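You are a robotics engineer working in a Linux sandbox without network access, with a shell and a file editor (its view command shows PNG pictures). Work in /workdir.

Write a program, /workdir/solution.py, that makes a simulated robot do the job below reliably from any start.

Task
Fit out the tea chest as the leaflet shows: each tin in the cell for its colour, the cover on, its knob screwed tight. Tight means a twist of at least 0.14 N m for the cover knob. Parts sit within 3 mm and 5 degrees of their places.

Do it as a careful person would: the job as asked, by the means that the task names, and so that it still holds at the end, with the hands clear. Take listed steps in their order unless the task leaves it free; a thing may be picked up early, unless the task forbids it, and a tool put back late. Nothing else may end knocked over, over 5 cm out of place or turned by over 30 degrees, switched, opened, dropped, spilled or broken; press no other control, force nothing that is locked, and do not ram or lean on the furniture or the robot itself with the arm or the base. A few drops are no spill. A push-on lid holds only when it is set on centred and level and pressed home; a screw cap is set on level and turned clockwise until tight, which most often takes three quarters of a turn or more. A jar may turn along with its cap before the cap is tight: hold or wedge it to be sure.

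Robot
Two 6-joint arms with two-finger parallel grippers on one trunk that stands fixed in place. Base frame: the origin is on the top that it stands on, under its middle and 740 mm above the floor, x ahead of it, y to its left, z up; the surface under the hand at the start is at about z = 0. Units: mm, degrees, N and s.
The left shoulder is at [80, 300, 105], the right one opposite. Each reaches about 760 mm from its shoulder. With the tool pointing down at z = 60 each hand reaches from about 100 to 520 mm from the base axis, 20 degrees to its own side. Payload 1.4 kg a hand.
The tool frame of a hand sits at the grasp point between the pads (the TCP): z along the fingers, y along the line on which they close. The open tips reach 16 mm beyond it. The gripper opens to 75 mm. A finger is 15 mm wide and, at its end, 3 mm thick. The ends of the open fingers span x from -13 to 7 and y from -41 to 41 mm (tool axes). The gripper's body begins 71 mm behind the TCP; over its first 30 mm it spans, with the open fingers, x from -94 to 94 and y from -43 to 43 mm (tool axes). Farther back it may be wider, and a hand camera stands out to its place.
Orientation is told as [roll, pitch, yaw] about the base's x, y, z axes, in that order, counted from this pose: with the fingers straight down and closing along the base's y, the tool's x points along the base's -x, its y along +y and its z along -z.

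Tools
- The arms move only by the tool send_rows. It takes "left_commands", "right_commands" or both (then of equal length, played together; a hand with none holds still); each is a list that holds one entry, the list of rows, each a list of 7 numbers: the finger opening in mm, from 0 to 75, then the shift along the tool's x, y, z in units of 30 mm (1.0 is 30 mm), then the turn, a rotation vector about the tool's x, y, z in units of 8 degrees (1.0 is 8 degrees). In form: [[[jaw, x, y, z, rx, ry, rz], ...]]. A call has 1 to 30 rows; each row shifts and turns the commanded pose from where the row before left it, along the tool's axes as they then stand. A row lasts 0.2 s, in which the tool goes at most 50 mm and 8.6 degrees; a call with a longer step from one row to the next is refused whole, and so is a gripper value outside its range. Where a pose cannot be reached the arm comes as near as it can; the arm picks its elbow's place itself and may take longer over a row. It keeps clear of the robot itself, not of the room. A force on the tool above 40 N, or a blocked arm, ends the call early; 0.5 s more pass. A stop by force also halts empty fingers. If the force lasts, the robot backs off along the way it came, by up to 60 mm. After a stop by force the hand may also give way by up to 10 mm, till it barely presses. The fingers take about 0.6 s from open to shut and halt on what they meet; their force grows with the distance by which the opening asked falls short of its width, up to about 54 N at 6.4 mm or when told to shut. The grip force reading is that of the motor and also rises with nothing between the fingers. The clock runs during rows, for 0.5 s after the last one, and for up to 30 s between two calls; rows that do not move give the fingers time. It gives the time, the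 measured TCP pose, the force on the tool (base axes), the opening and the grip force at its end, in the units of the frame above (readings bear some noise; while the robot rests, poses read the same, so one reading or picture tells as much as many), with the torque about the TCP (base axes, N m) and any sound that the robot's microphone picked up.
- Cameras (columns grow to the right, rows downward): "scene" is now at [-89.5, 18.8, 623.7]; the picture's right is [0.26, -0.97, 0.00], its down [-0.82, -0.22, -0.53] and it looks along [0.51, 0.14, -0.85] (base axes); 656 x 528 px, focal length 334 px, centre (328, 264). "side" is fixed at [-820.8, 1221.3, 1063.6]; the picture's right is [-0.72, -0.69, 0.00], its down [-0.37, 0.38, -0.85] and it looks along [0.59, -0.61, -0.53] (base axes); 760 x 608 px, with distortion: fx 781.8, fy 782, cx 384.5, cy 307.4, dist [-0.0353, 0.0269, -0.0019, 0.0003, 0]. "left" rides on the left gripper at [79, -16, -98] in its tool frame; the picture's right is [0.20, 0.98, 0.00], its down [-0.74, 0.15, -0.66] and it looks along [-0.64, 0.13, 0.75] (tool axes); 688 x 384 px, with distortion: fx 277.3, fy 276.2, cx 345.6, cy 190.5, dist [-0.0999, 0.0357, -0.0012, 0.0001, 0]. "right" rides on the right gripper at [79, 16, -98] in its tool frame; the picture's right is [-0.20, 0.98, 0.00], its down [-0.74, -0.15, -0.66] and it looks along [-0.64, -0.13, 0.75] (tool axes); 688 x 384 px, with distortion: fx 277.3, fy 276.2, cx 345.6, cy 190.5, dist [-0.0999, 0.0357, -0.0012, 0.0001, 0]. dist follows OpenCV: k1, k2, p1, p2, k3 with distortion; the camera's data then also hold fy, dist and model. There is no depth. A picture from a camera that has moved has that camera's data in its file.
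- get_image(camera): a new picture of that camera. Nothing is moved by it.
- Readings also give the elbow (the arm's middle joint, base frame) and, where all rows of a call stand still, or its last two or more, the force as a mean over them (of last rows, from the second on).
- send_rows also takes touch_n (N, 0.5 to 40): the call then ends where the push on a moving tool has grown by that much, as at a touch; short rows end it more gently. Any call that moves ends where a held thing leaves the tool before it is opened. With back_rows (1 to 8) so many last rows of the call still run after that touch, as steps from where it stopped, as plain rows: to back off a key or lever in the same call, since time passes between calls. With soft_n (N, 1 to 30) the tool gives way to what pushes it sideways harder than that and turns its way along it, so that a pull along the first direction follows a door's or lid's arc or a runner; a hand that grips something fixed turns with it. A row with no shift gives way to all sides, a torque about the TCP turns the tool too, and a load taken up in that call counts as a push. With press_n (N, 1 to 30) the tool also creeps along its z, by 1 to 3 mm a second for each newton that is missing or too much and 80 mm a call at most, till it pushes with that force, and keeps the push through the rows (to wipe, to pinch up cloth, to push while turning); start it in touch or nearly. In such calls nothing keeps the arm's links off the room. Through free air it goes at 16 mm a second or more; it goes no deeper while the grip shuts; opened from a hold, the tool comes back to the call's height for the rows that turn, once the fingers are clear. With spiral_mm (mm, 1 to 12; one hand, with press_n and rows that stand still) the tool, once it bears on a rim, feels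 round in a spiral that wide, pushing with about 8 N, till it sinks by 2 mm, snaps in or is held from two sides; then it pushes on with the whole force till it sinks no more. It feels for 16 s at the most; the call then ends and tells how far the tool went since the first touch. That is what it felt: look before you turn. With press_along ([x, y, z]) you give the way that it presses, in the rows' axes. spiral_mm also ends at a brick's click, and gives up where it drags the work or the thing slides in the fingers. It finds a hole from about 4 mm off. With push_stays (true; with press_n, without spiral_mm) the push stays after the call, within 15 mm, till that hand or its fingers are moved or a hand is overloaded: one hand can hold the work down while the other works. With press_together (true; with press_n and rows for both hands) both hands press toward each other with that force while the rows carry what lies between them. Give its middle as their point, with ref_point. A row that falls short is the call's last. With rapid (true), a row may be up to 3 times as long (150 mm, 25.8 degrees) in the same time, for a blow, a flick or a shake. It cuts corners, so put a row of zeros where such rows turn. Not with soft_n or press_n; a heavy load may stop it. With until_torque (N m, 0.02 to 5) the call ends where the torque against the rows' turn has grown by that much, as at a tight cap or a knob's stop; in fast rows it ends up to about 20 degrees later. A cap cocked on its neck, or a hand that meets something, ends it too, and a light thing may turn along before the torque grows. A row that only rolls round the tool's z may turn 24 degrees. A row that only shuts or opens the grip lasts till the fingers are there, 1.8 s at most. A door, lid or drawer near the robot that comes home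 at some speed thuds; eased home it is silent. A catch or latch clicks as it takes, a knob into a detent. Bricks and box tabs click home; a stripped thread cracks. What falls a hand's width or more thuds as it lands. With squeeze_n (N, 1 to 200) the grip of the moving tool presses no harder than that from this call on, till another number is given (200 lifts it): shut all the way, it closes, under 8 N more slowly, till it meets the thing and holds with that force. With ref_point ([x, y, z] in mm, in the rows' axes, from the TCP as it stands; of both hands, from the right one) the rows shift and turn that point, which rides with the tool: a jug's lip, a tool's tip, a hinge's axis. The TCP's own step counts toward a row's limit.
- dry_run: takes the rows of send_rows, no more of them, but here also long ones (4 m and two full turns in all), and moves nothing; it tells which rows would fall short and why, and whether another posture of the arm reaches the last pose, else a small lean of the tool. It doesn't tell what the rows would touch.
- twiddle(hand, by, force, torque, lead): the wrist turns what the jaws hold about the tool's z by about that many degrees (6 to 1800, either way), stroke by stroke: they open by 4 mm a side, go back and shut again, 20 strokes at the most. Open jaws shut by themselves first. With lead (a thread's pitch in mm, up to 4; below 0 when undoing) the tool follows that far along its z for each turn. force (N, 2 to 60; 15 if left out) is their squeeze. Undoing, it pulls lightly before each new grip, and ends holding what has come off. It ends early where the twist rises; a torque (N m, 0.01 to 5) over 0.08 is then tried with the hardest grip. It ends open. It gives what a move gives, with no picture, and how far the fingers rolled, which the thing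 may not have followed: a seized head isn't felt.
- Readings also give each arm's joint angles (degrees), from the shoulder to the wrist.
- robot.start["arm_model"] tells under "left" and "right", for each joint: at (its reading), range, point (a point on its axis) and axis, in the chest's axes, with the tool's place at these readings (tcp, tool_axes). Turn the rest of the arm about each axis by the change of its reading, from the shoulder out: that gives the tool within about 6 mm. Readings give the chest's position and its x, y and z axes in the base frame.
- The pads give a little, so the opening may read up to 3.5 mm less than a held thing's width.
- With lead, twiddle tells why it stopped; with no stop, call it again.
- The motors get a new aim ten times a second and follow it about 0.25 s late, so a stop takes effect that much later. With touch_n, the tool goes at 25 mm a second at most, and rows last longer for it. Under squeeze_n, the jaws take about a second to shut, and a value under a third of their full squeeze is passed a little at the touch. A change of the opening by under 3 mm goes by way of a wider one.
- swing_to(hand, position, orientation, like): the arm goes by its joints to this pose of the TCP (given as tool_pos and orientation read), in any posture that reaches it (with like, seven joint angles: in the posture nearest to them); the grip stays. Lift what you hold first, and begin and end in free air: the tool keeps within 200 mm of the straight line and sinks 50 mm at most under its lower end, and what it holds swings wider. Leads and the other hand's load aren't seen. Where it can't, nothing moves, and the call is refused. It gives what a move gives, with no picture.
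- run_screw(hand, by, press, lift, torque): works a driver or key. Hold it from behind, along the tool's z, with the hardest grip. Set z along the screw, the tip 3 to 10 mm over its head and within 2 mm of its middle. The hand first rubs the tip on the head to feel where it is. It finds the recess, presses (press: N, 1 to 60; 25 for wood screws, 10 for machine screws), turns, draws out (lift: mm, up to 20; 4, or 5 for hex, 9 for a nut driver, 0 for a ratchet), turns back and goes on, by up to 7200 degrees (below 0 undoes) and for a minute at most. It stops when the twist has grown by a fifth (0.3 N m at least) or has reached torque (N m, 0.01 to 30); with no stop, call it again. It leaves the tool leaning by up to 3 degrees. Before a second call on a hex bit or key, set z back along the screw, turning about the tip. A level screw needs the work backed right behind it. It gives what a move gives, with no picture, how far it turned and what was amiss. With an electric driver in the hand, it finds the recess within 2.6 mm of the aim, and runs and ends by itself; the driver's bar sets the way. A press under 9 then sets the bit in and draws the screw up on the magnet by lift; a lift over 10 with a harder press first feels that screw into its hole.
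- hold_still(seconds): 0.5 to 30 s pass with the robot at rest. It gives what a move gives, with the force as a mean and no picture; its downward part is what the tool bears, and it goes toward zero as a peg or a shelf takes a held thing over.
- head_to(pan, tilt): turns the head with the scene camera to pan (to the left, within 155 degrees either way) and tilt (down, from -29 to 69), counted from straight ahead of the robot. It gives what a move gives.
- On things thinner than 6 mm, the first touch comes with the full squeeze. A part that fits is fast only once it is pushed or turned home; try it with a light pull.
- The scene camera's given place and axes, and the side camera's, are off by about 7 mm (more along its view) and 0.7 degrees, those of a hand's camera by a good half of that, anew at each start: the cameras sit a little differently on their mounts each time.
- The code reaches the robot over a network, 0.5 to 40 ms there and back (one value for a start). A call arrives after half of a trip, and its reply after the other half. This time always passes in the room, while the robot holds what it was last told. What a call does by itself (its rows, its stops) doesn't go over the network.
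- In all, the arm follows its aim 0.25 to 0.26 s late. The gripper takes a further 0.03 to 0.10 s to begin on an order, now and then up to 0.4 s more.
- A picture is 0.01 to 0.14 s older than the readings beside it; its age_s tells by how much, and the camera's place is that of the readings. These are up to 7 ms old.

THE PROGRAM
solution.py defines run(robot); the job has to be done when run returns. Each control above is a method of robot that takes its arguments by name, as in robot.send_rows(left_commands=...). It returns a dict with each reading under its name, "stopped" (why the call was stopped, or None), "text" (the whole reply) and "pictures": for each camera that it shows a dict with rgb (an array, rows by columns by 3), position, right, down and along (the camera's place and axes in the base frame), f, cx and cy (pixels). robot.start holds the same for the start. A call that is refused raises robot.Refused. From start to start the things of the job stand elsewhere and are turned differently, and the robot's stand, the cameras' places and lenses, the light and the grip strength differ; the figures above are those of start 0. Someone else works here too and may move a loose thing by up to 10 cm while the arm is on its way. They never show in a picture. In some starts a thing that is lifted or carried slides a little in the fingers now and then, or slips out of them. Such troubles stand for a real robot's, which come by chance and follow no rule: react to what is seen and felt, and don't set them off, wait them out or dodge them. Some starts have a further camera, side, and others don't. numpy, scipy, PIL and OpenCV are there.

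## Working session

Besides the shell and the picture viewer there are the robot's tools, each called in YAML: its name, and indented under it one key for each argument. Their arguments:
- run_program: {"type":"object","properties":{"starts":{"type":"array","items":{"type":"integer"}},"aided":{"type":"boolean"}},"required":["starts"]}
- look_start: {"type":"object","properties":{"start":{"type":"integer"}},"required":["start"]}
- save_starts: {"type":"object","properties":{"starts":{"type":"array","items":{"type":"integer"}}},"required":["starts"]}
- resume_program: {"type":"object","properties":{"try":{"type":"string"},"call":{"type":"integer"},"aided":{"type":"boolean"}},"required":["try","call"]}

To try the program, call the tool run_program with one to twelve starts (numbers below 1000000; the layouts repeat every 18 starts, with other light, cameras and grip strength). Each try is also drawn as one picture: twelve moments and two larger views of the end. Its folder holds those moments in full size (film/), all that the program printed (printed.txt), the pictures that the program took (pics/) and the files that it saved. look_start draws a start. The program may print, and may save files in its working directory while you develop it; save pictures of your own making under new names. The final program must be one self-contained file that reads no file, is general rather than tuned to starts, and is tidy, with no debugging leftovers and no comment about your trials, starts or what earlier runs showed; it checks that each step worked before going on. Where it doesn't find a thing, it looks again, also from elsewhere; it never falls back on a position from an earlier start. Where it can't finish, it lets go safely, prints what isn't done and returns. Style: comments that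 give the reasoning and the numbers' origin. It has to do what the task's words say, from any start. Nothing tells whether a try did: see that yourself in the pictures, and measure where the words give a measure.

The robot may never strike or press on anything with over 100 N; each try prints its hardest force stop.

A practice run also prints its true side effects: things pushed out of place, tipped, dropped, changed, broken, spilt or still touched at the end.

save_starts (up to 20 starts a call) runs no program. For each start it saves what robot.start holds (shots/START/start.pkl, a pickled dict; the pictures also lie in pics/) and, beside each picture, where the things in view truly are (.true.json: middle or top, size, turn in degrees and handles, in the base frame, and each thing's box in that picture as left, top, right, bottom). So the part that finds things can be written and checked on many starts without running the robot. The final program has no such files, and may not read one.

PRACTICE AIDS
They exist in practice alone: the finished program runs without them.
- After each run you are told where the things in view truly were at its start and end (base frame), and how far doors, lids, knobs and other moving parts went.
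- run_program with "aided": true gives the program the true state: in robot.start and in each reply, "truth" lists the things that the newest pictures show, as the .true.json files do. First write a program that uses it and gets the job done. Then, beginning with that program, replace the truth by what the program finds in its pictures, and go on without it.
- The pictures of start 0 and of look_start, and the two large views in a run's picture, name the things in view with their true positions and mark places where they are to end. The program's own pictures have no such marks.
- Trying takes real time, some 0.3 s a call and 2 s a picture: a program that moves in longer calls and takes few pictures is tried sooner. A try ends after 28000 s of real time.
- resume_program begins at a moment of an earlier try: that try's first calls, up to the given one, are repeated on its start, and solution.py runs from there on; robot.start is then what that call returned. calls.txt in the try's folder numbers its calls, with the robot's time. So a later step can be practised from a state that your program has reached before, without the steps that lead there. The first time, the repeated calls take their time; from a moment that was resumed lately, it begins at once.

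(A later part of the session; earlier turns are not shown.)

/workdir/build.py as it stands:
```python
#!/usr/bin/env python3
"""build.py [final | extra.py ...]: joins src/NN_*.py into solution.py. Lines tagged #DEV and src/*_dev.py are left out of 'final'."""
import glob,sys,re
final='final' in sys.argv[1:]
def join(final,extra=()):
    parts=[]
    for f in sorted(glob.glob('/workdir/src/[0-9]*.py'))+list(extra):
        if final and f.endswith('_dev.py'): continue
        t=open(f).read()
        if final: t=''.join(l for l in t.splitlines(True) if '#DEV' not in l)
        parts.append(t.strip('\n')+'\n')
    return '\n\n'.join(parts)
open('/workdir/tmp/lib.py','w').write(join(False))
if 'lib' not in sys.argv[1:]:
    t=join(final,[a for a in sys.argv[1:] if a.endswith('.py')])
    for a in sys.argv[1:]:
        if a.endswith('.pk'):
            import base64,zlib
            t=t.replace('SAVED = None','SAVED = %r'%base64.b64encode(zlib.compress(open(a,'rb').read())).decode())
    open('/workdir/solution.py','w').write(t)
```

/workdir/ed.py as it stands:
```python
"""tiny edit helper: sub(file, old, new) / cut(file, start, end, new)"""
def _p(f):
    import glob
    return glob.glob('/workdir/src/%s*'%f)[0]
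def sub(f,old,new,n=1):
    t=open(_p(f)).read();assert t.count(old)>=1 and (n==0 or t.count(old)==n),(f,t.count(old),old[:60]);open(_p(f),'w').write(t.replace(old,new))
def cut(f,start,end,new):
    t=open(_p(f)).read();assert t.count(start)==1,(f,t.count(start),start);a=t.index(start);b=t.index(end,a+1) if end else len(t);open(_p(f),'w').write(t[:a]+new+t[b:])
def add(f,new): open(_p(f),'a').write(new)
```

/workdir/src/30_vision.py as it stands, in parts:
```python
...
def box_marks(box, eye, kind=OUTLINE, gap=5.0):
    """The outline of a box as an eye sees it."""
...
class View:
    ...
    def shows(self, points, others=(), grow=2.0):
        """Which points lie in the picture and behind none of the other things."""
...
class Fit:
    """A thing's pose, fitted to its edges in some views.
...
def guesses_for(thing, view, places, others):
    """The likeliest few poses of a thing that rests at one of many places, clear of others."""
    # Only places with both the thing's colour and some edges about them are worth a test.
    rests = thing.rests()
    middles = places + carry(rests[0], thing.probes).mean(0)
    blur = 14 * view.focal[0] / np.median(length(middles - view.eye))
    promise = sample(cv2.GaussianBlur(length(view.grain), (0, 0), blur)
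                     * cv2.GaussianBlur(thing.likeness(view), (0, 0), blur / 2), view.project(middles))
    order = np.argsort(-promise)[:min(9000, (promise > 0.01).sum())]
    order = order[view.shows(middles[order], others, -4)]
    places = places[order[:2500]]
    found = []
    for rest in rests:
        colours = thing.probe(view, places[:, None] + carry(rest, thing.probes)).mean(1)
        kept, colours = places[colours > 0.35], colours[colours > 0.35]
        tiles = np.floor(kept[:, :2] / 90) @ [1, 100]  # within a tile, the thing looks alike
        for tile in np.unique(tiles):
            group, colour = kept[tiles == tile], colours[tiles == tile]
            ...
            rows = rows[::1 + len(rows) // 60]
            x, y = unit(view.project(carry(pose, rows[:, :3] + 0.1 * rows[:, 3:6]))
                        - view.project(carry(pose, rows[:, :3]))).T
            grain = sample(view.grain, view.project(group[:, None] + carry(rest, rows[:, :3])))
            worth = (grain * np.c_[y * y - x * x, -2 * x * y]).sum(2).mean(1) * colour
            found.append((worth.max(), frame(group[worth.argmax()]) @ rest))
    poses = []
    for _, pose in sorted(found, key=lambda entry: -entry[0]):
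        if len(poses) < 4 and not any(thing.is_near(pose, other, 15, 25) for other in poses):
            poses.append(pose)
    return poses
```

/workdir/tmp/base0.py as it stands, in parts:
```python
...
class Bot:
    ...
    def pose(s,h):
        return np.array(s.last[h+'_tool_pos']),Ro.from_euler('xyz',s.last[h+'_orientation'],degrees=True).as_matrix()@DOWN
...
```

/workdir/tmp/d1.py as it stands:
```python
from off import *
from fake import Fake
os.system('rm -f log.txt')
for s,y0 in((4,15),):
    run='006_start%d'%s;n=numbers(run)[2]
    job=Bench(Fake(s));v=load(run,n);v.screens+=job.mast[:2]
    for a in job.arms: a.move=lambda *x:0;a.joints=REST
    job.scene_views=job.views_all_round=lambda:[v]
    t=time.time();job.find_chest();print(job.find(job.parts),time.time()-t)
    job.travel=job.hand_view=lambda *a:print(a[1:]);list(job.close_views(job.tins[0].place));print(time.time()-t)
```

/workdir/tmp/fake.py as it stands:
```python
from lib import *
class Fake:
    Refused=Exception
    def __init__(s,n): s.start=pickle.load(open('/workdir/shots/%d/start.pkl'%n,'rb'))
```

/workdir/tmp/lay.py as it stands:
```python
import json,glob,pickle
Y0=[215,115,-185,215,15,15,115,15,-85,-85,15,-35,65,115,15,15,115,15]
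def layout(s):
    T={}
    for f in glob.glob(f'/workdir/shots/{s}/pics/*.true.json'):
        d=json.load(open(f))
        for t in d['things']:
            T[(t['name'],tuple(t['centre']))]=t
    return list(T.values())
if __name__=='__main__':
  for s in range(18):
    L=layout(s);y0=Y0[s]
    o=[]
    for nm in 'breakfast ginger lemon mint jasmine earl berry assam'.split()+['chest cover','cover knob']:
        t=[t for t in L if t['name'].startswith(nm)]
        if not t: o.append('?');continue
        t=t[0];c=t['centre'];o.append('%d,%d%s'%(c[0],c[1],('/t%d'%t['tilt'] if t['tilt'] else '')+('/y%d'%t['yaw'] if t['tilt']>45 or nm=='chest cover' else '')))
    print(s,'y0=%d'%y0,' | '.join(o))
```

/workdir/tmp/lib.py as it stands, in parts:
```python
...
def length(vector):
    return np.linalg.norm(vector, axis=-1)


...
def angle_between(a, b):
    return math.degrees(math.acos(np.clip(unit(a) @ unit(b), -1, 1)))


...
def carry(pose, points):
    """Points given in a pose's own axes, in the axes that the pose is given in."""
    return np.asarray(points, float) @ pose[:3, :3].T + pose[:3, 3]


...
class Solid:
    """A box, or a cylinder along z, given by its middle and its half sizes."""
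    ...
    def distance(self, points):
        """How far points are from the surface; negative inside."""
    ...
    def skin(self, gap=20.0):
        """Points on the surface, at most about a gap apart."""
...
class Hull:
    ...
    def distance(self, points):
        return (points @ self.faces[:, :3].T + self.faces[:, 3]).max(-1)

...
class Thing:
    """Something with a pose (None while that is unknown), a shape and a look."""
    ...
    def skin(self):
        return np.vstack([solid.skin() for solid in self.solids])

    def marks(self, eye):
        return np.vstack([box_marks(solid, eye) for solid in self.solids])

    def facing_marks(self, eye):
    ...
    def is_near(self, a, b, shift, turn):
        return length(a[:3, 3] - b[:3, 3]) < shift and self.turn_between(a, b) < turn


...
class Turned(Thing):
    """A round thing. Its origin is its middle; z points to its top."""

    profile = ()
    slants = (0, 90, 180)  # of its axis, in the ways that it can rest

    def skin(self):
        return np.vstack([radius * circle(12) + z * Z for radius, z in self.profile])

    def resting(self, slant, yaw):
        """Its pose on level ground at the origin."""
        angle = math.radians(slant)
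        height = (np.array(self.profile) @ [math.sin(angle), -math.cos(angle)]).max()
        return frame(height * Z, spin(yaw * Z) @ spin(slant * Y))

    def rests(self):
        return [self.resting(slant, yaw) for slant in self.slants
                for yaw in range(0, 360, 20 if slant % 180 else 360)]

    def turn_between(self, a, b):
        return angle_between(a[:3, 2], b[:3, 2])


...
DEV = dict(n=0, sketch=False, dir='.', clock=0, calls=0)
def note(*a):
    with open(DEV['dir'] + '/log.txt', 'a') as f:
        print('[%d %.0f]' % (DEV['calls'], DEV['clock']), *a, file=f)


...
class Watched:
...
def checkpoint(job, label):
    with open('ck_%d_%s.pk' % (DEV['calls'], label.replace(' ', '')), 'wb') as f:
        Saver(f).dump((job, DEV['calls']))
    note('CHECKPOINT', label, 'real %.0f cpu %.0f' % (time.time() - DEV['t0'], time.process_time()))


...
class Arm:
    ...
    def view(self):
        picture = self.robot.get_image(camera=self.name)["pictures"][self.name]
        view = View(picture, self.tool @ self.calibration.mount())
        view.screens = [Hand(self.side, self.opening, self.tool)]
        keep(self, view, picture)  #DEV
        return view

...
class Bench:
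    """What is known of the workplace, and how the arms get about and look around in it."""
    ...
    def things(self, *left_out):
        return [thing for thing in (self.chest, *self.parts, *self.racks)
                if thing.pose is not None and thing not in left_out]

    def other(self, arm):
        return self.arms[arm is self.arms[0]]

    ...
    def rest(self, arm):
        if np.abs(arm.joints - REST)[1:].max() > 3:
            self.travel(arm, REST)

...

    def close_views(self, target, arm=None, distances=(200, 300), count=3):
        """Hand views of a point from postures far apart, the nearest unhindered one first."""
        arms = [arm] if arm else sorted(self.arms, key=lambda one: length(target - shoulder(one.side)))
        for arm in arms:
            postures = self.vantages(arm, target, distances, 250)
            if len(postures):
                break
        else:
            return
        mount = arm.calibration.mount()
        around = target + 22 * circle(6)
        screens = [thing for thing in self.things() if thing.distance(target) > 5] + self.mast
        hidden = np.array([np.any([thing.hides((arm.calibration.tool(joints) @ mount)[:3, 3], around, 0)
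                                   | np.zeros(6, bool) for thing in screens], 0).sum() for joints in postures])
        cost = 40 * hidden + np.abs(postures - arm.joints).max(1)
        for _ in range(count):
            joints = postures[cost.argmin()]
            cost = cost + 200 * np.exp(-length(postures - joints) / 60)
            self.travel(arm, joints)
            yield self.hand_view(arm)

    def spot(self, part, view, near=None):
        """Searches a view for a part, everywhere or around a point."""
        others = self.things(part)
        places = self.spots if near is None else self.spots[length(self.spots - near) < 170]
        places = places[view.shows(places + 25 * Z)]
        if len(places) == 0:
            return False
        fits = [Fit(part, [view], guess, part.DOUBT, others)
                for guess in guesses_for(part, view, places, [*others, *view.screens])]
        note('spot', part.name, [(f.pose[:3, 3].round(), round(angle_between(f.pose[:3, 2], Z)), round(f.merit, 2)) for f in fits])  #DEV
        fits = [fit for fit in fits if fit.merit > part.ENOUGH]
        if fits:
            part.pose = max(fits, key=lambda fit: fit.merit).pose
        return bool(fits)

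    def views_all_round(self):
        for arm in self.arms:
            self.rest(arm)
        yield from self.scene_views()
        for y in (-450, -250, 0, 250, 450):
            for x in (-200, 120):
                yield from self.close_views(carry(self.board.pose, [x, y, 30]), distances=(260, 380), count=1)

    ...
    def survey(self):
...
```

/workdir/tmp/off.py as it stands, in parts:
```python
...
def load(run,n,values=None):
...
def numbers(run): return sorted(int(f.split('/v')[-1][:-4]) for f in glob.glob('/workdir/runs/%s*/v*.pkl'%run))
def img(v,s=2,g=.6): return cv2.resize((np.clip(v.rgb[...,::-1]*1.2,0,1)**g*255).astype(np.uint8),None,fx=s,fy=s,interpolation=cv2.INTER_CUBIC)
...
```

View /workdir/start0/pics/000_scene.png

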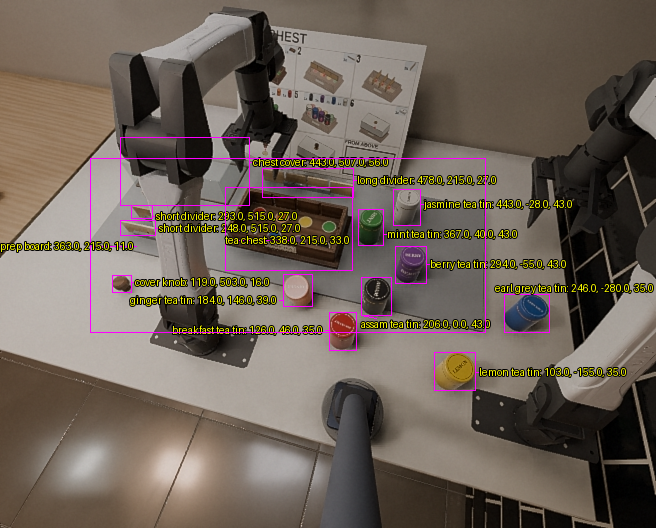

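View /workdir/start0/pics/000_side.png

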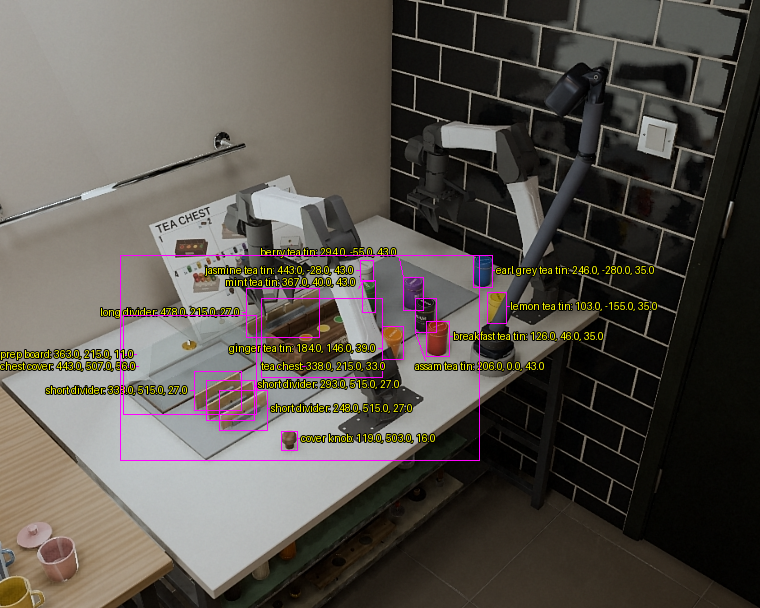

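```bash
cd /workdir/tmp && cat sheet.py dims.py; ../build.py lib; python3 - <<'E'
from off import *
N=numbers('009_start4');print(N)
ims=[]
for k in (8,10,14,20,22,24):
    v=load('009_start4',N[k]);ims.append(img(v,1.3)[::-1,::-1])
cv2.imwrite('s.jpg',np.vstack([np.hstack(ims[i:i+2]) for i in (0,2,4)]))
E
```

```text
import cv2,sys,numpy as np
def sheet(files,out,cols=3,scale=1.0,labels=None):
    ims=[cv2.imread(f) if isinstance(f,str) else f for f in files]
    ims=[cv2.resize(i,None,fx=scale,fy=scale,interpolation=cv2.INTER_AREA if scale<1 else cv2.INTER_CUBIC) for i in ims]
    h=max(i.shape[0] for i in ims);w=max(i.shape[1] for i in ims)
    rows=(len(ims)+cols-1)//cols
    S=np.zeros((rows*h,cols*w,3),np.uint8)
    for k,i in enumerate(ims):
        S[k//cols*h:k//cols*h+i.shape[0],k%cols*w:k%cols*w+i.shape[1]]=i
        t=labels[k] if labels else (files[k][-34:] if isinstance(files[k],str) else str(k))
        cv2.putText(S,t,(k%cols*w+4,k//cols*h+14),0,0.45,(0,255,255),1)
    cv2.imwrite(out,S)
if __name__=='__main__':
    sheet(sys.argv[4:],sys.argv[1],int(sys.argv[2]),float(sys.argv[3]))
from off import *
def dimfit(make,x0,cases,sig,doubt,rounds=4):
    x=np.array(x0,float);fits=None
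    for it in range(rounds):
        data=[];fits=[]
        for v,pose,oth,arg in cases:
            th=make(x,arg);f=Fit(th,[v],pose,doubt,oth);t=Trace(v,th,f.pose,oth,5)
            if len(t.kinds)<15: continue
            fits.append(f);o,sc,ri=t.peaks(2.);k=sc>.5
            data.append((v,f.pose,pose,arg,(t.pixels+o[:,None]*t.normals)[k],t.normals[k],t.kinds[k],t.points[k]))
        def res(y):
            r=[(y[:len(x)]-x0)/sig]
            for i,(v,p,p0,arg,e,n,kd,pts) in enumerate(data):
                p=nudged(p,y[len(x)+6*i:][:6]);m=make(y,arg).marks(carry(inverse(p),v.eye));px=v.project(carry(p,m[:,:3]))
                nn=unit((v.project(carry(p,m[:,:3]+.01*m[:,3:6]))-px)[:,::-1]*[1,-1])
                j=(length(pts[:,None]-m[:,:3])+100*(kd[:,None]!=m[:,9])).argmin(1)
                r+=[((e-px[j])*nn[j]).sum(1)*np.sign((nn[j]*n).sum(1))/.4,change_between(p0,p)/doubt*2]
            return np.hstack(r)
        y=np.r_[x,np.zeros(6*len(data))];r0=res(y);J=np.array([np.clip((res(y+.003*e)-r0)/.003,-30,30) for e in np.eye(len(y))]).T
        x=x+least_squares(lambda d:r0+J@d,0*y,lambda d:J,loss='cauchy').x[:len(x)];print(x,np.median(abs(r0)),[round(f.share,2) for f in fits])
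    return x,fits
def crop(f,h,s=4):
    v=f.views[0];c=v.project(f.pose[:3,3]).astype(int)*s;h*=s;im=cv2.copyMakeBorder(drawn(f,v,s),h,h,h,h,0)
    return im[max(c[1],0):c[1]+2*h,max(c[0],0):c[0]+2*h][::-1,::-1]
def tins(s):
    out=[]
    for i,(n,c) in enumerate(TINS):
        t=Tin(n,c,i);d=[l for l in layout(s) if l['name'].startswith(n)][0];t.pose=frame(d['centre']);out.append(t)
    return out
if __name__=='__main__':
    N=numbers('009');V=[load('009',n) for n in N];T=tins(4)
    def mt(x,i):
        t=Tin(*TINS[i],i);t.profile=((x[0]-x[1],-35),(x[0],-35+x[1]),(x[0],20),(x[2],21),(x[2],35-x[3]),(x[2]-x[3],35));t.RING=x[4];t.BAND=x[5];return t
    x,F=dimfit(mt,[23.8,1,24,1,20.5,21],[(v,t.pose,[o for o in T if o is not t],t.cell) for v in V[7:13]+V[19:22] for t in T if v.shows(t.place[None],v.screens)[0] and length(v.eye-t.place)<270],2,[2,2,1,.5,.5,.01])
    ims=[crop(f,60,3) for f in F[::2][:10]]
    def mc(x,i):
        c=Cover('c');c.edging=(*[Solid((x[0]*s,0,x[4]),(x[2],123.5,x[3])) for s in(1,-1)],*[Solid((0,x[1]*s,x[4]),(67.5,x[2],x[3])) for s in(1,-1)]);c.PLATE=((x[5],x[6]),(x[5],x[7]-1),(x[5]-1,x[7]));return c
    ch=Chest('c',frame([338,15,8]))
    x,F=dimfit(mc,[66,122,1.5,2,2,15,78,82],[(v,frame([443,307,8]),[ch],0) for v in V[13:19]+V[22:]],2,[2,2,.6,.3,.3,.5])
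    sheet(ims,'a.png',5,1);sheet([drawn(f,f.views[0]) for f in F[1:5]],'b.png',2,.65)
[73, 75, 77, 79, 81, 83, 85, 89, 91, 93, 95, 97, 99, 101, 103, 105, 107, 109, 111, 113, 115, 117, 119, 121, 123]
```

View /workdir/tmp/s.jpg

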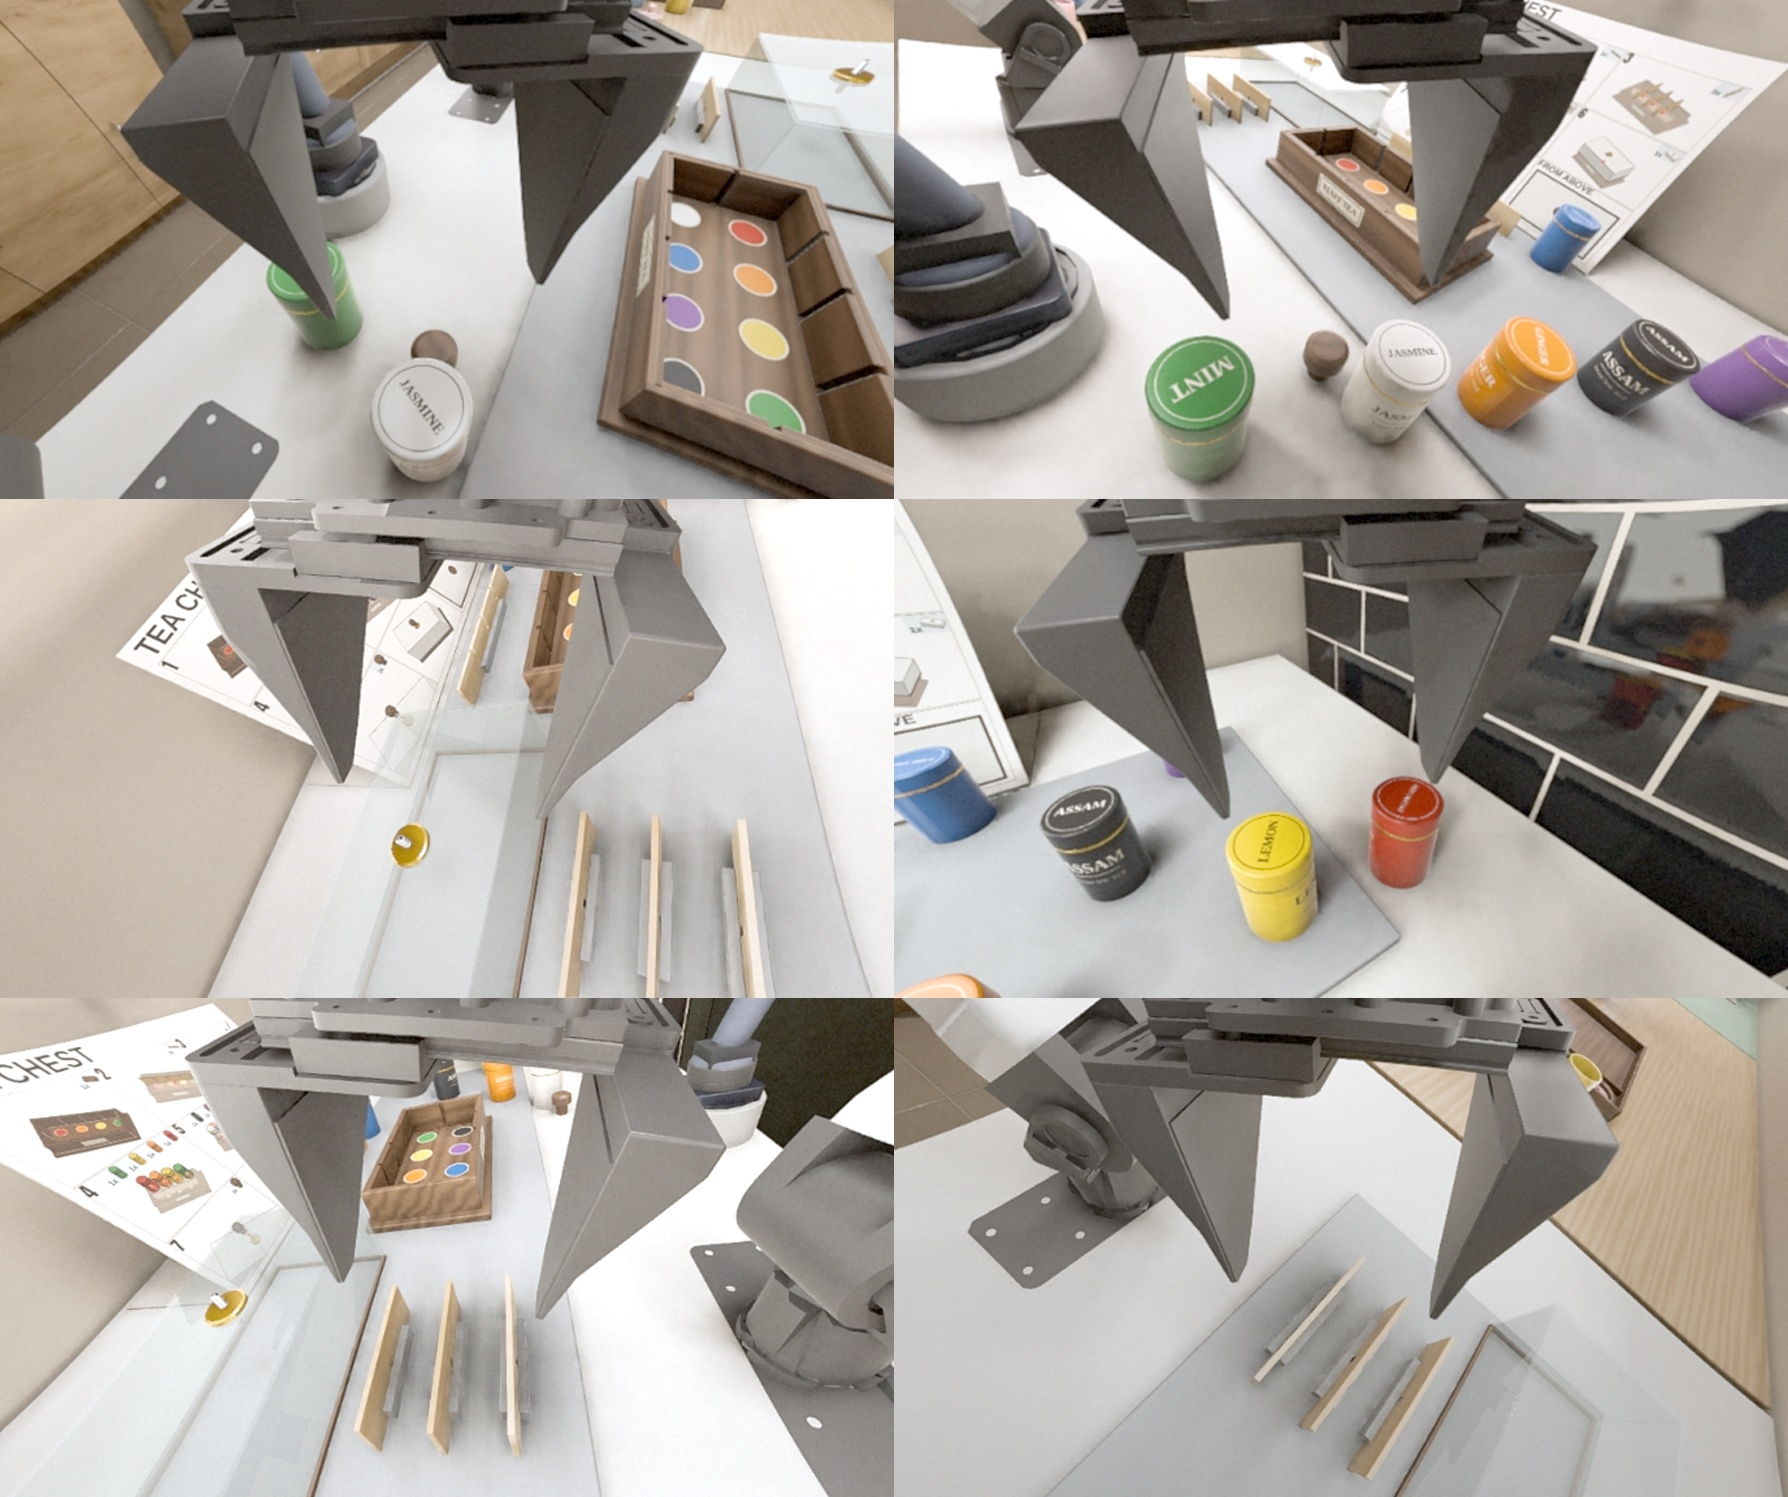

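```bash
cd /workdir && python3 - <<'E'
from ed import *
sub('40','''    def marks(self, eye):
        return np.vstack([box_marks(solid, eye) for solid in self.solids])
''','''    def clashes(self, pose, other):
        """Whether, at a pose, this thing would take up room that another one fills."""
        twin = Thing(self.name, pose, self.solids)
        return min(other.distance(carry(pose, self.core())).min(),
                   twin.distance(carry(other.pose, other.core())).min()) < 5

    def core(self):
        """Points well inside, for where a pose is only roughly known."""
        return np.vstack([Solid(solid.middle, np.maximum(solid.half - 16, 0.1), solid.is_round).skin(10)
                          for solid in self.solids])

    def marks(self, eye):
        return np.vstack([box_marks(solid, eye) for solid in self.solids])
''')
sub('40',"    slants = (0, 90, 180)  # of its axis, in the ways that it can rest\n","    slants = (0, 90, 180)  # of its axis, in the ways that it can rest\n    DOUBT = np.array([3, 3, 2, 5, 5, 0.01])  # it may lean on the board's edge\n")
cut('60','    def spot(self','    def views_all_round','''    def candidates(self, part, view, near=None):
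        """Fits of a part wherever a view might show it: anywhere, or around a point."""
        others = self.things(part)
        places = self.spots if near is None else self.spots[length(self.spots - near) < 150]
        places = places[view.shows(places + 25 * Z)]
        if len(places) == 0:
            return []
        fits = [Fit(part, [view], guess, part.DOUBT, others)
                for guess in guesses_for(part, view, places, others)]
        note('spot', part.name, [(f.pose[:3, 3].round(), round(angle_between(f.pose[:3, 2], Z)), round(float(f.merit), 2)) for f in fits])  #DEV
        return fits

    def spot(self, part, view, near=None):
        fits = [fit for fit in self.candidates(part, view, near) if fit.merit > part.ENOUGH]
        if fits:
            part.pose = max(fits, key=lambda fit: fit.merit).pose
        return bool(fits)

''')
sub('30',"view.shows(middles[order], others, -4)]","view.shows(middles[order], [*others, *view.screens], -4)]")
sub('30',"        if len(poses) < 4 and not any(thing.is_near(pose, other, 15, 25) for other in poses):\n","        if not (len(poses) == 4 or any(thing.is_near(pose, other, 15, 25) for other in poses)\n                or any(thing.clashes(pose, other) for other in others)):\n")
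sub('60',"distances=(200, 300), count=3","distances=(200, 340), count=3")
E
cat > tmp/e1.py <<'E'
def run(robot):
    robot = Watched(robot)
    job = DEV['job'] = Bench(robot)
    job.find = lambda parts: 0
    unseen = job.unseen
    job.survey()
    job.unseen = unseen
    del job.find
    for a in job.arms:
        job.rest(a)
    checkpoint(job, 'cal')
    for v in job.views_all_round():
        pass
    note('END real %.0f cpu %.0f' % (time.time() - DEV['t0'], time.process_time()))
E
./build.py tmp/e1.py; cd tmp; python3 d1.py; cat log.txt | cut -c1-220
```

```text
False 18.178565502166748
18.340864896774292
[0 0] chest [315.    12.37 -10.51] 0.9727891156462585 1.0
[0 0] spot long divider [(array([437.,   6.,  27.]), 1, 0.88), (array([ 655., -335.,   19.]), 0, 0.13), (array([ 651., -462.,   19.]), 0, 0.01), (array([ 655., -384.,   19.]), 0, 0.02)]
[0 0] spot short divider 1 [(array([302., 302.,  26.]), 2, 0.9), (array([260., 302.,  26.]), 2, 0.96), (array([217., 303.,  27.]), 1, 0.76), (array([ 642., -574.,   19.]), 0, 0.0)]
[0 0] spot short divider 2 [(array([302., 302.,  26.]), 2, 0.9), (array([217., 303.,  27.]), 1, 0.77), (array([ 642., -574.,   19.]), 0, 0.0), (array([ 675., -226.,   19.]), 2, 0.41)]
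[0 0] spot short divider 3 [(array([217., 303.,  27.]), 1, 0.77), (array([ 642., -574.,   19.]), 0, 0.0), (array([ 675., -226.,   19.]), 2, 0.41), (array([655., 589.,  19.]), 0, 0.0)]
[0 0] spot breakfast tin [(array([ 220., -442.,   35.]), 177, 0.84), (array([ 220., -443.,   35.]), 3, 0.74), (array([ 225., -449.,   27.]), 95, 0.95), (array([ 225., -449.,   27.]), 83, 0.95)]
[0 0] spot ginger tin [(array([ 218., -201.,   41.]), 176, 0.77), (array([ 216., -200.,   42.]), 9, 0.74), (array([ 225., -205.,   26.]), 105, 0.63), (array([ 230., -208.,   33.]), 88, 0.52)]
[0 0] spot lemon tin [(array([ 230., -350.,   42.]), 174, 0.88), (array([ 231., -351.,   41.]), 6, 0.84), (array([ 238., -358.,   32.]), 103, 0.86), (array([ 238., -358.,   32.]), 76, 0.75)]
[0 0] spot mint tin [(array([  49., -115.,   34.]), 1, 0.77), (array([  49., -115.,   34.]), 179, 0.75), (array([  58., -123.,   23.]), 89, 0.35), (array([  55., -104.,   23.]), 97, 0.41)]
[0 0] spot earl grey tin [(array([ 459., -151.,   32.]), 93, 0.89), (array([ 446., -147.,   43.]), 178, 0.94), (array([ 449., -148.,   42.]), 9, 0.94), (array([ 459., -150.,   33.]), 80, 0.84)]
[0 0] spot berry tin [(array([ 422., -336.,   44.]), 177, 0.92), (array([ 422., -337.,   43.]), 9, 0.81), (array([ 433., -344.,   32.]), 89, 0.81), (array([ 434., -344.,   33.]), 87, 0.83)]
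[0 0] spot cover [(array([404., 295.,   9.]), 2, 0.49), (array([402., 294.,   7.]), 1, 0.31), (array([611., 152.,   1.]), 1, 0.2), (array([613., 147.,   0.]), 1, 0.19)]
[0 0] spot jasmine tin [(array([-44., -58.,  23.]), 93, 0.19), (array([-58., -47.,  35.]), 177, 0.14), (array([ 588., -240.,   25.]), 99, 0.49), (array([ 547., -175.,   22.]), 73, 0.47)]
[0 0] spot assam tin [(array([ 316., -260.,   43.]), 7, 0.81), (array([ 318., -260.,   42.]), 179, 0.93), (array([ 327., -267.,   30.]), 100, 0.85), (array([ 326., -267.,   29.]), 86, 0.72)]
[0 0] spot knob [(array([ 132., -115.,   16.]), 1, 1.0), (array([ 136., -117.,   16.]), 175, 0.98), (array([ 132., -118.,   14.]), 93, 0.65), (array([ 131., -114.,   13.]), 98, 0.58)]
```

run_program:
  starts: [0,1,2,3,5,8]
  aided: true

```text
start 0: the program ran to its end; ended at 129 s after 98 calls; force stops 0; side effects: none; picture: runs/010_start0/film.png
truly, at the start (base frame, mm): long divider middle [478.0, 215.0, 27.0], turned -90.0 degrees; short divider middle [248.0, 515.0, 27.0], turned -90.0 degrees; short divider middle [293.0, 515.0, 27.0], turned -90.0 degrees; short divider middle [338.0, 515.0, 27.0], turned -90.0 degrees; breakfast tea tin middle [126.0, 46.0, 35.0], turned 77.0 degrees; ginger tea tin middle [184.0, 146.0, 39.0], turned 102.0 degrees; lemon tea tin middle [103.0, -155.0, 35.0], turned -39.0 degrees; mint tea tin middle [367.0, 40.0, 43.0], turned 157.0 degrees; jasmine tea tin middle [443.0, -28.0, 43.0], turned -178.0 degrees; earl grey tea tin middle [246.0, -280.0, 35.0], turned 57.0 degrees; berry tea tin middle [294.0, -55.0, 43.0], turned -80.0 degrees; assam tea tin middle [206.0, 0.0, 43.0], turned 179.0 degrees; chest cover middle [443.0, 507.0, 56.0], turned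 -90.0 degrees; cover knob middle [119.0, 503.0, 16.0], turned -10.0 degrees; tea chest middle [338.0, 215.0, 33.0], turned -90.0 degrees; prep board middle [363.0, 215.0, 11.0], turned -90.0 degrees
truly, at the end (base frame, mm): long divider middle [478.0, 215.0, 27.0], turned -90.0 degrees; short divider middle [248.0, 515.0, 27.0], turned -90.0 degrees; short divider middle [293.0, 515.0, 27.0], turned -90.0 degrees; short divider middle [338.0, 515.0, 27.0], turned -90.0 degrees; breakfast tea tin middle [126.0, 46.0, 35.0], turned 77.0 degrees; ginger tea tin middle [184.0, 146.0, 39.0], turned 102.0 degrees; lemon tea tin middle [103.0, -155.0, 35.0], turned -39.0 degrees; mint tea tin middle [367.0, 40.0, 43.0], turned 157.0 degrees; jasmine tea tin middle [443.0, -28.0, 43.0], turned -178.0 degrees; earl grey tea tin middle [246.0, -280.0, 35.0], turned 57.0 degrees; berry tea tin middle [294.0, -55.0, 43.0], turned -80.0 degrees; assam tea tin middle [206.0, 0.0, 43.0], turned 179.0 degrees; chest cover middle [443.0, 507.0, 56.0], turned -90.0 degrees; cover knob middle [119.0, 503.0, 16.0], turned -10.0 degrees; tea chest middle [338.0, 215.0, 33.0], turned -90.0 degrees; prep board middle [363.0, 215.0, 11.0], turned -90.0 degrees

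start 1: the program crashed; ended at 0 s after 1 calls; force stops 0; side effects: none; picture: runs/010_start1/film.png
truly, at the start (base frame, mm): long divider middle [478.0, 115.0, 27.0], turned -90.0 degrees; short divider middle [248.0, 415.0, 27.0], turned -90.0 degrees; short divider middle [293.0, 415.0, 27.0], turned -90.0 degrees; short divider middle [338.0, 415.0, 27.0], turned -90.0 degrees; breakfast tea tin middle [450.0, -247.0, 43.0], turned 13.0 degrees; ginger tea tin middle [185.0, 255.0, 40.0], turned -68.0 degrees; lemon tea tin middle [364.0, -136.0, 43.0], turned 100.0 degrees; mint tea tin middle [182.0, -133.0, 39.0], turned -102.0 degrees; jasmine tea tin middle [150.0, -319.0, 24.0], turned -82.0 degrees; earl grey tea tin middle [364.0, -377.0, 35.0], turned -32.0 degrees; berry tea tin middle [286.0, -241.0, 43.0], turned 87.0 degrees; assam tea tin middle [620.0, -171.0, 35.0], turned 86.0 degrees; chest cover middle [443.0, 407.0, 56.0], turned -90.0 degrees; cover knob middle [218.0, 53.0, 24.0], turned 63.0 degrees; sugar pot lid middle [255.0, 867.0, 15.0], turned -90.0 degrees; sugar pot middle [155.0, 867.0, 26.0], turned -125.0 degrees
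truly, at the end (base frame, mm): long divider middle [478.0, 115.0, 27.0], turned -90.0 degrees; short divider middle [248.0, 415.0, 27.0], turned -90.0 degrees; short divider middle [293.0, 415.0, 27.0], turned -90.0 degrees; short divider middle [338.0, 415.0, 27.0], turned -90.0 degrees; breakfast tea tin middle [450.0, -247.0, 43.0], turned 13.0 degrees; ginger tea tin middle [185.0, 255.0, 40.0], turned -68.0 degrees; lemon tea tin middle [364.0, -136.0, 43.0], turned 100.0 degrees; mint tea tin middle [182.0, -133.0, 39.0], turned -102.0 degrees; jasmine tea tin middle [150.0, -319.0, 24.0], turned -82.0 degrees; earl grey tea tin middle [364.0, -377.0, 35.0], turned -32.0 degrees; berry tea tin middle [286.0, -241.0, 43.0], turned 87.0 degrees; assam tea tin middle [620.0, -171.0, 35.0], turned 86.0 degrees; chest cover middle [443.0, 407.0, 56.0], turned -90.0 degrees; cover knob middle [218.0, 53.0, 24.0], turned 63.0 degrees; sugar pot lid middle [255.0, 867.0, 15.0], turned -90.0 degrees; sugar pot middle [155.0, 867.0, 26.0], turned -125.0 degrees
Traceback (most recent call last):
  File "solution.py", line 1455, in run
    job.survey()
    ~~~~~~~~~~^^
  File "solution.py", line 1439, in survey
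    self.find_chest()
    ~~~~~~~~~~~~~~~^^
  File "solution.py", line 1386, in find_chest
    arm.move([arm.lifted(arm.joints, 60), REST + [swing, 0, 0, 0, 0, 0]], 220)
    ~~~~~~~~^^^^^^^^^^^^^^^^^^^^^^^^^^^^^^^^^^^^^^^^^^^^^^^^^^^^^^^^^^^^^^^^^^
  File "solution.py", line 1107, in move
    self.follow(np.array([np.interp(times, clock, column) for column in fine.T]).T)
    ~~~~~~~~~~~^^^^^^^^^^^^^^^^^^^^^^^^^^^^^^^^^^^^^^^^^^^^^^^^^^^^^^^^^^^^^^^^^^^^
  File "solution.py", line 1091, in follow
    self.play(aims)
    ~~~~~~~~~^^^^^^
  File "solution.py", line 1075, in play
    reply = self.robot.send_rows(**{self.name + "_commands": [rows]})
  File "solution.py", line 879, in call
    reply = getattr(self.robot, name)(**kw)
Refused: 75.1 is not a number from 0 to 75

start 2: the program ran to its end; ended at 124 s after 97 calls; force stops 0; side effects: none; picture: runs/010_start2/film.png
truly, at the start (base frame, mm): long divider middle [478.0, -185.0, 27.0], turned -90.0 degrees; short divider middle [248.0, 115.0, 27.0], turned -90.0 degrees; short divider middle [293.0, 115.0, 27.0], turned -90.0 degrees; short divider middle [338.0, 115.0, 27.0], turned -90.0 degrees; breakfast tea tin middle [427.0, -544.0, 43.0], turned 105.0 degrees; ginger tea tin middle [215.0, -332.0, 43.0], turned -119.0 degrees; lemon tea tin middle [153.0, -605.0, 24.0], turned 88.0 degrees; mint tea tin middle [315.0, -571.0, 43.0], turned 118.0 degrees; jasmine tea tin middle [515.0, -482.0, 43.0], turned -5.0 degrees; earl grey tea tin middle [155.0, -512.0, 24.0], turned 89.0 degrees; berry tea tin middle [257.0, -413.0, 43.0], turned 38.0 degrees; assam tea tin middle [415.0, -453.0, 43.0], turned -27.0 degrees; chest cover middle [443.0, 107.0, 56.0], turned -90.0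 degrees; cover knob middle [86.0, -91.0, 16.0], turned 54.0 degrees; sugar pot lid middle [255.0, 567.0, 15.0], turned -90.0 degrees; sugar pot middle [155.0, 567.0, 26.0], turned -125.0 degrees
truly, at the end (base frame, mm): long divider middle [478.0, -185.0, 27.0], turned -90.0 degrees; short divider middle [248.0, 115.0, 27.0], turned -90.0 degrees; short divider middle [293.0, 115.0, 27.0], turned -90.0 degrees; short divider middle [338.0, 115.0, 27.0], turned -90.0 degrees; breakfast tea tin middle [427.0, -544.0, 43.0], turned 105.0 degrees; ginger tea tin middle [215.0, -332.0, 43.0], turned -119.0 degrees; lemon tea tin middle [153.0, -605.0, 24.0], turned 88.0 degrees; mint tea tin middle [315.0, -571.0, 43.0], turned 118.0 degrees; jasmine tea tin middle [515.0, -482.0, 43.0], turned -5.0 degrees; earl grey tea tin middle [155.0, -512.0, 24.0], turned 89.0 degrees; berry tea tin middle [257.0, -413.0, 43.0], turned 38.0 degrees; assam tea tin middle [415.0, -453.0, 43.0], turned -27.0 degrees; chest cover middle [443.0, 107.0, 56.0], turned -90.0 degrees; cover knob middle [86.0, -91.0, 16.0], turned 54.0 degrees; sugar pot lid middle [255.0, 567.0, 15.0], turned -90.0 degrees; sugar pot middle [155.0, 567.0, 26.0], turned -125.0 degrees

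start 3: the program crashed; ended at 0 s after 1 calls; force stops 0; side effects: none; picture: runs/010_start3/film.png
truly, at the start (base frame, mm): long divider middle [478.0, 215.0, 27.0], turned -90.0 degrees; short divider middle [248.0, 515.0, 27.0], turned -90.0 degrees; short divider middle [293.0, 515.0, 27.0], turned -90.0 degrees; short divider middle [338.0, 515.0, 27.0], turned -90.0 degrees; breakfast tea tin middle [337.0, -200.0, 43.0], turned -178.0 degrees; ginger tea tin middle [336.0, -12.0, 43.0], turned 73.0 degrees; lemon tea tin middle [216.0, -55.0, 43.0], turned 54.0 degrees; mint tea tin middle [310.0, -106.0, 43.0], turned -126.0 degrees; jasmine tea tin middle [138.0, 28.0, 35.0], turned -27.0 degrees; earl grey tea tin middle [482.0, 15.0, 43.0], turned -95.0 degrees; berry tea tin middle [518.0, -138.0, 43.0], turned 101.0 degrees; assam tea tin middle [171.0, 272.0, 35.0], turned -84.0 degrees; chest cover middle [449.0, 578.0, 56.0], turned 105.0 degrees; cover knob middle [352.0, 387.0, 24.0], turned 136.0 degrees; tea chest middle [338.0, 215.0, 33.0], turned -90.0 degrees; prep board middle [363.0, 215.0, 11.0], turned -90.0 degrees
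truly, at the end (base frame, mm): long divider middle [478.0, 215.0, 27.0], turned -90.0 degrees; short divider middle [248.0, 515.0, 27.0], turned -90.0 degrees; short divider middle [293.0, 515.0, 27.0], turned -90.0 degrees; short divider middle [338.0, 515.0, 27.0], turned -90.0 degrees; breakfast tea tin middle [337.0, -200.0, 43.0], turned -178.0 degrees; ginger tea tin middle [336.0, -12.0, 43.0], turned 73.0 degrees; lemon tea tin middle [216.0, -55.0, 43.0], turned 54.0 degrees; mint tea tin middle [310.0, -106.0, 43.0], turned -126.0 degrees; jasmine tea tin middle [138.0, 28.0, 35.0], turned -27.0 degrees; earl grey tea tin middle [482.0, 15.0, 43.0], turned -95.0 degrees; berry tea tin middle [518.0, -138.0, 43.0], turned 101.0 degrees; assam tea tin middle [171.0, 272.0, 35.0], turned -84.0 degrees; chest cover middle [449.0, 578.0, 56.0], turned 105.0 degrees; cover knob middle [352.0, 387.0, 24.0], turned 136.0 degrees; tea chest middle [338.0, 215.0, 33.0], turned -90.0 degrees; prep board middle [363.0, 215.0, 11.0], turned -90.0 degrees
Traceback (most recent call last):
  File "solution.py", line 1455, in run
    job.survey()
    ~~~~~~~~~~^^
  File "solution.py", line 1439, in survey
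    self.find_chest()
    ~~~~~~~~~~~~~~~^^
  File "solution.py", line 1386, in find_chest
    arm.move([arm.lifted(arm.joints, 60), REST + [swing, 0, 0, 0, 0, 0]], 220)
    ~~~~~~~~^^^^^^^^^^^^^^^^^^^^^^^^^^^^^^^^^^^^^^^^^^^^^^^^^^^^^^^^^^^^^^^^^^
  File "solution.py", line 1107, in move
    self.follow(np.array([np.interp(times, clock, column) for column in fine.T]).T)
    ~~~~~~~~~~~^^^^^^^^^^^^^^^^^^^^^^^^^^^^^^^^^^^^^^^^^^^^^^^^^^^^^^^^^^^^^^^^^^^^
  File "solution.py", line 1091, in follow
    self.play(aims)
    ~~~~~~~~~^^^^^^
  File "solution.py", line 1075, in play
    reply = self.robot.send_rows(**{self.name + "_commands": [rows]})
  File "solution.py", line 879, in call
    reply = getattr(self.robot, name)(**kw)
Refused: 75.1 is not a number from 0 to 75

start 5: the program ran to its end; ended at 122 s after 93 calls; force stops 0; side effects: none; picture: runs/010_start5/film.png
truly, at the start (base frame, mm): long divider middle [478.0, 15.0, 27.0], turned -90.0 degrees; short divider middle [248.0, 315.0, 27.0], turned -90.0 degrees; short divider middle [293.0, 315.0, 27.0], turned -90.0 degrees; short divider middle [338.0, 315.0, 27.0], turned -90.0 degrees; breakfast tea tin middle [372.0, -159.0, 43.0], turned -110.0 degrees; ginger tea tin middle [211.0, -121.0, 43.0], turned 80.0 degrees; lemon tea tin middle [116.0, -191.0, 35.0], turned -79.0 degrees; mint tea tin middle [256.0, -260.0, 43.0], turned -163.0 degrees; jasmine tea tin middle [268.0, -469.0, 24.0], turned -176.0 degrees; earl grey tea tin middle [481.0, -293.0, 43.0], turned 93.0 degrees; berry tea tin middle [156.0, -290.0, 35.0], turned -123.0 degrees; assam tea tin middle [453.0, -366.0, 43.0], turned -68.0 degrees; chest cover middle [519.0, 369.0, 56.0], turned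 -35.0 degrees; cover knob middle [132.0, 262.0, 16.0], turned 150.0 degrees; prep board middle [363.0, 15.0, 11.0], turned -90.0 degrees; tea chest middle [338.0, 15.0, 33.0], turned -90.0 degrees
truly, at the end (base frame, mm): long divider middle [478.0, 15.0, 27.0], turned -90.0 degrees; short divider middle [248.0, 315.0, 27.0], turned -90.0 degrees; short divider middle [293.0, 315.0, 27.0], turned -90.0 degrees; short divider middle [338.0, 315.0, 27.0], turned -90.0 degrees; breakfast tea tin middle [372.0, -159.0, 43.0], turned -110.0 degrees; ginger tea tin middle [211.0, -121.0, 43.0], turned 80.0 degrees; lemon tea tin middle [116.0, -191.0, 35.0], turned -79.0 degrees; mint tea tin middle [256.0, -260.0, 43.0], turned -163.0 degrees; jasmine tea tin middle [268.0, -469.0, 24.0], turned -176.0 degrees; earl grey tea tin middle [481.0, -293.0, 43.0], turned 93.0 degrees; berry tea tin middle [156.0, -290.0, 35.0], turned -123.0 degrees; assam tea tin middle [453.0, -366.0, 43.0], turned -68.0 degrees; chest cover middle [519.0, 369.0, 56.0], turned -35.0 degrees; cover knob middle [132.0, 262.0, 16.0], turned 150.0 degrees; tea chest middle [338.0, 15.0, 33.0], turned -90.0 degrees; prep board middle [363.0, 15.0, 11.0], turned -90.0 degrees

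start 8: the program ran to its end; ended at 117 s after 91 calls; force stops 0; side effects: none; picture: runs/010_start8/film.png
truly, at the start (base frame, mm): long divider middle [478.0, -85.0, 27.0], turned -90.0 degrees; short divider middle [248.0, 215.0, 27.0], turned -90.0 degrees; short divider middle [293.0, 215.0, 27.0], turned -90.0 degrees; short divider middle [338.0, 215.0, 27.0], turned -90.0 degrees; breakfast tea tin middle [156.0, -296.0, 35.0], turned 164.0 degrees; ginger tea tin middle [461.0, -277.0, 43.0], turned -85.0 degrees; lemon tea tin middle [352.0, -374.0, 43.0], turned -53.0 degrees; mint tea tin middle [368.0, -567.0, 24.0], turned -180.0 degrees; jasmine tea tin middle [182.0, -94.0, 39.0], turned -121.0 degrees; earl grey tea tin middle [567.0, -400.0, 24.0], turned -93.0 degrees; berry tea tin middle [445.0, -487.0, 43.0], turned 173.0 degrees; assam tea tin middle [122.0, -195.0, 35.0], turned 104.0 degrees; chest cover middle [534.0, 248.0, 55.0], turned 4.0 degrees; cover knob middle [205.0, 108.0, 24.0], turned -156.0 degrees; prep board middle [363.0, -85.0, 11.0], turned -90.0 degrees; tea chest middle [338.0, -85.0, 33.0], turned -90.0 degrees
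truly, at the end (base frame, mm): long divider middle [478.0, -85.0, 27.0], turned -90.0 degrees; short divider middle [248.0, 215.0, 27.0], turned -90.0 degrees; short divider middle [293.0, 215.0, 27.0], turned -90.0 degrees; short divider middle [338.0, 215.0, 27.0], turned -90.0 degrees; breakfast tea tin middle [156.0, -296.0, 35.0], turned 164.0 degrees; ginger tea tin middle [461.0, -277.0, 43.0], turned -85.0 degrees; lemon tea tin middle [352.0, -374.0, 43.0], turned -53.0 degrees; mint tea tin middle [368.0, -567.0, 24.0], turned -180.0 degrees; jasmine tea tin middle [182.0, -94.0, 39.0], turned -121.0 degrees; earl grey tea tin middle [567.0, -400.0, 24.0], turned -93.0 degrees; berry tea tin middle [445.0, -487.0, 43.0], turned 173.0 degrees; assam tea tin middle [122.0, -195.0, 35.0], turned 104.0 degrees; chest cover middle [534.0, 248.0, 55.0], turned 4.0 degrees; cover knob middle [205.0, 108.0, 24.0], turned -156.0 degrees; tea chest middle [338.0, -85.0, 33.0], turned -90.0 degrees; prep board middle [363.0, -85.0, 11.0], turned -90.0 degrees
```

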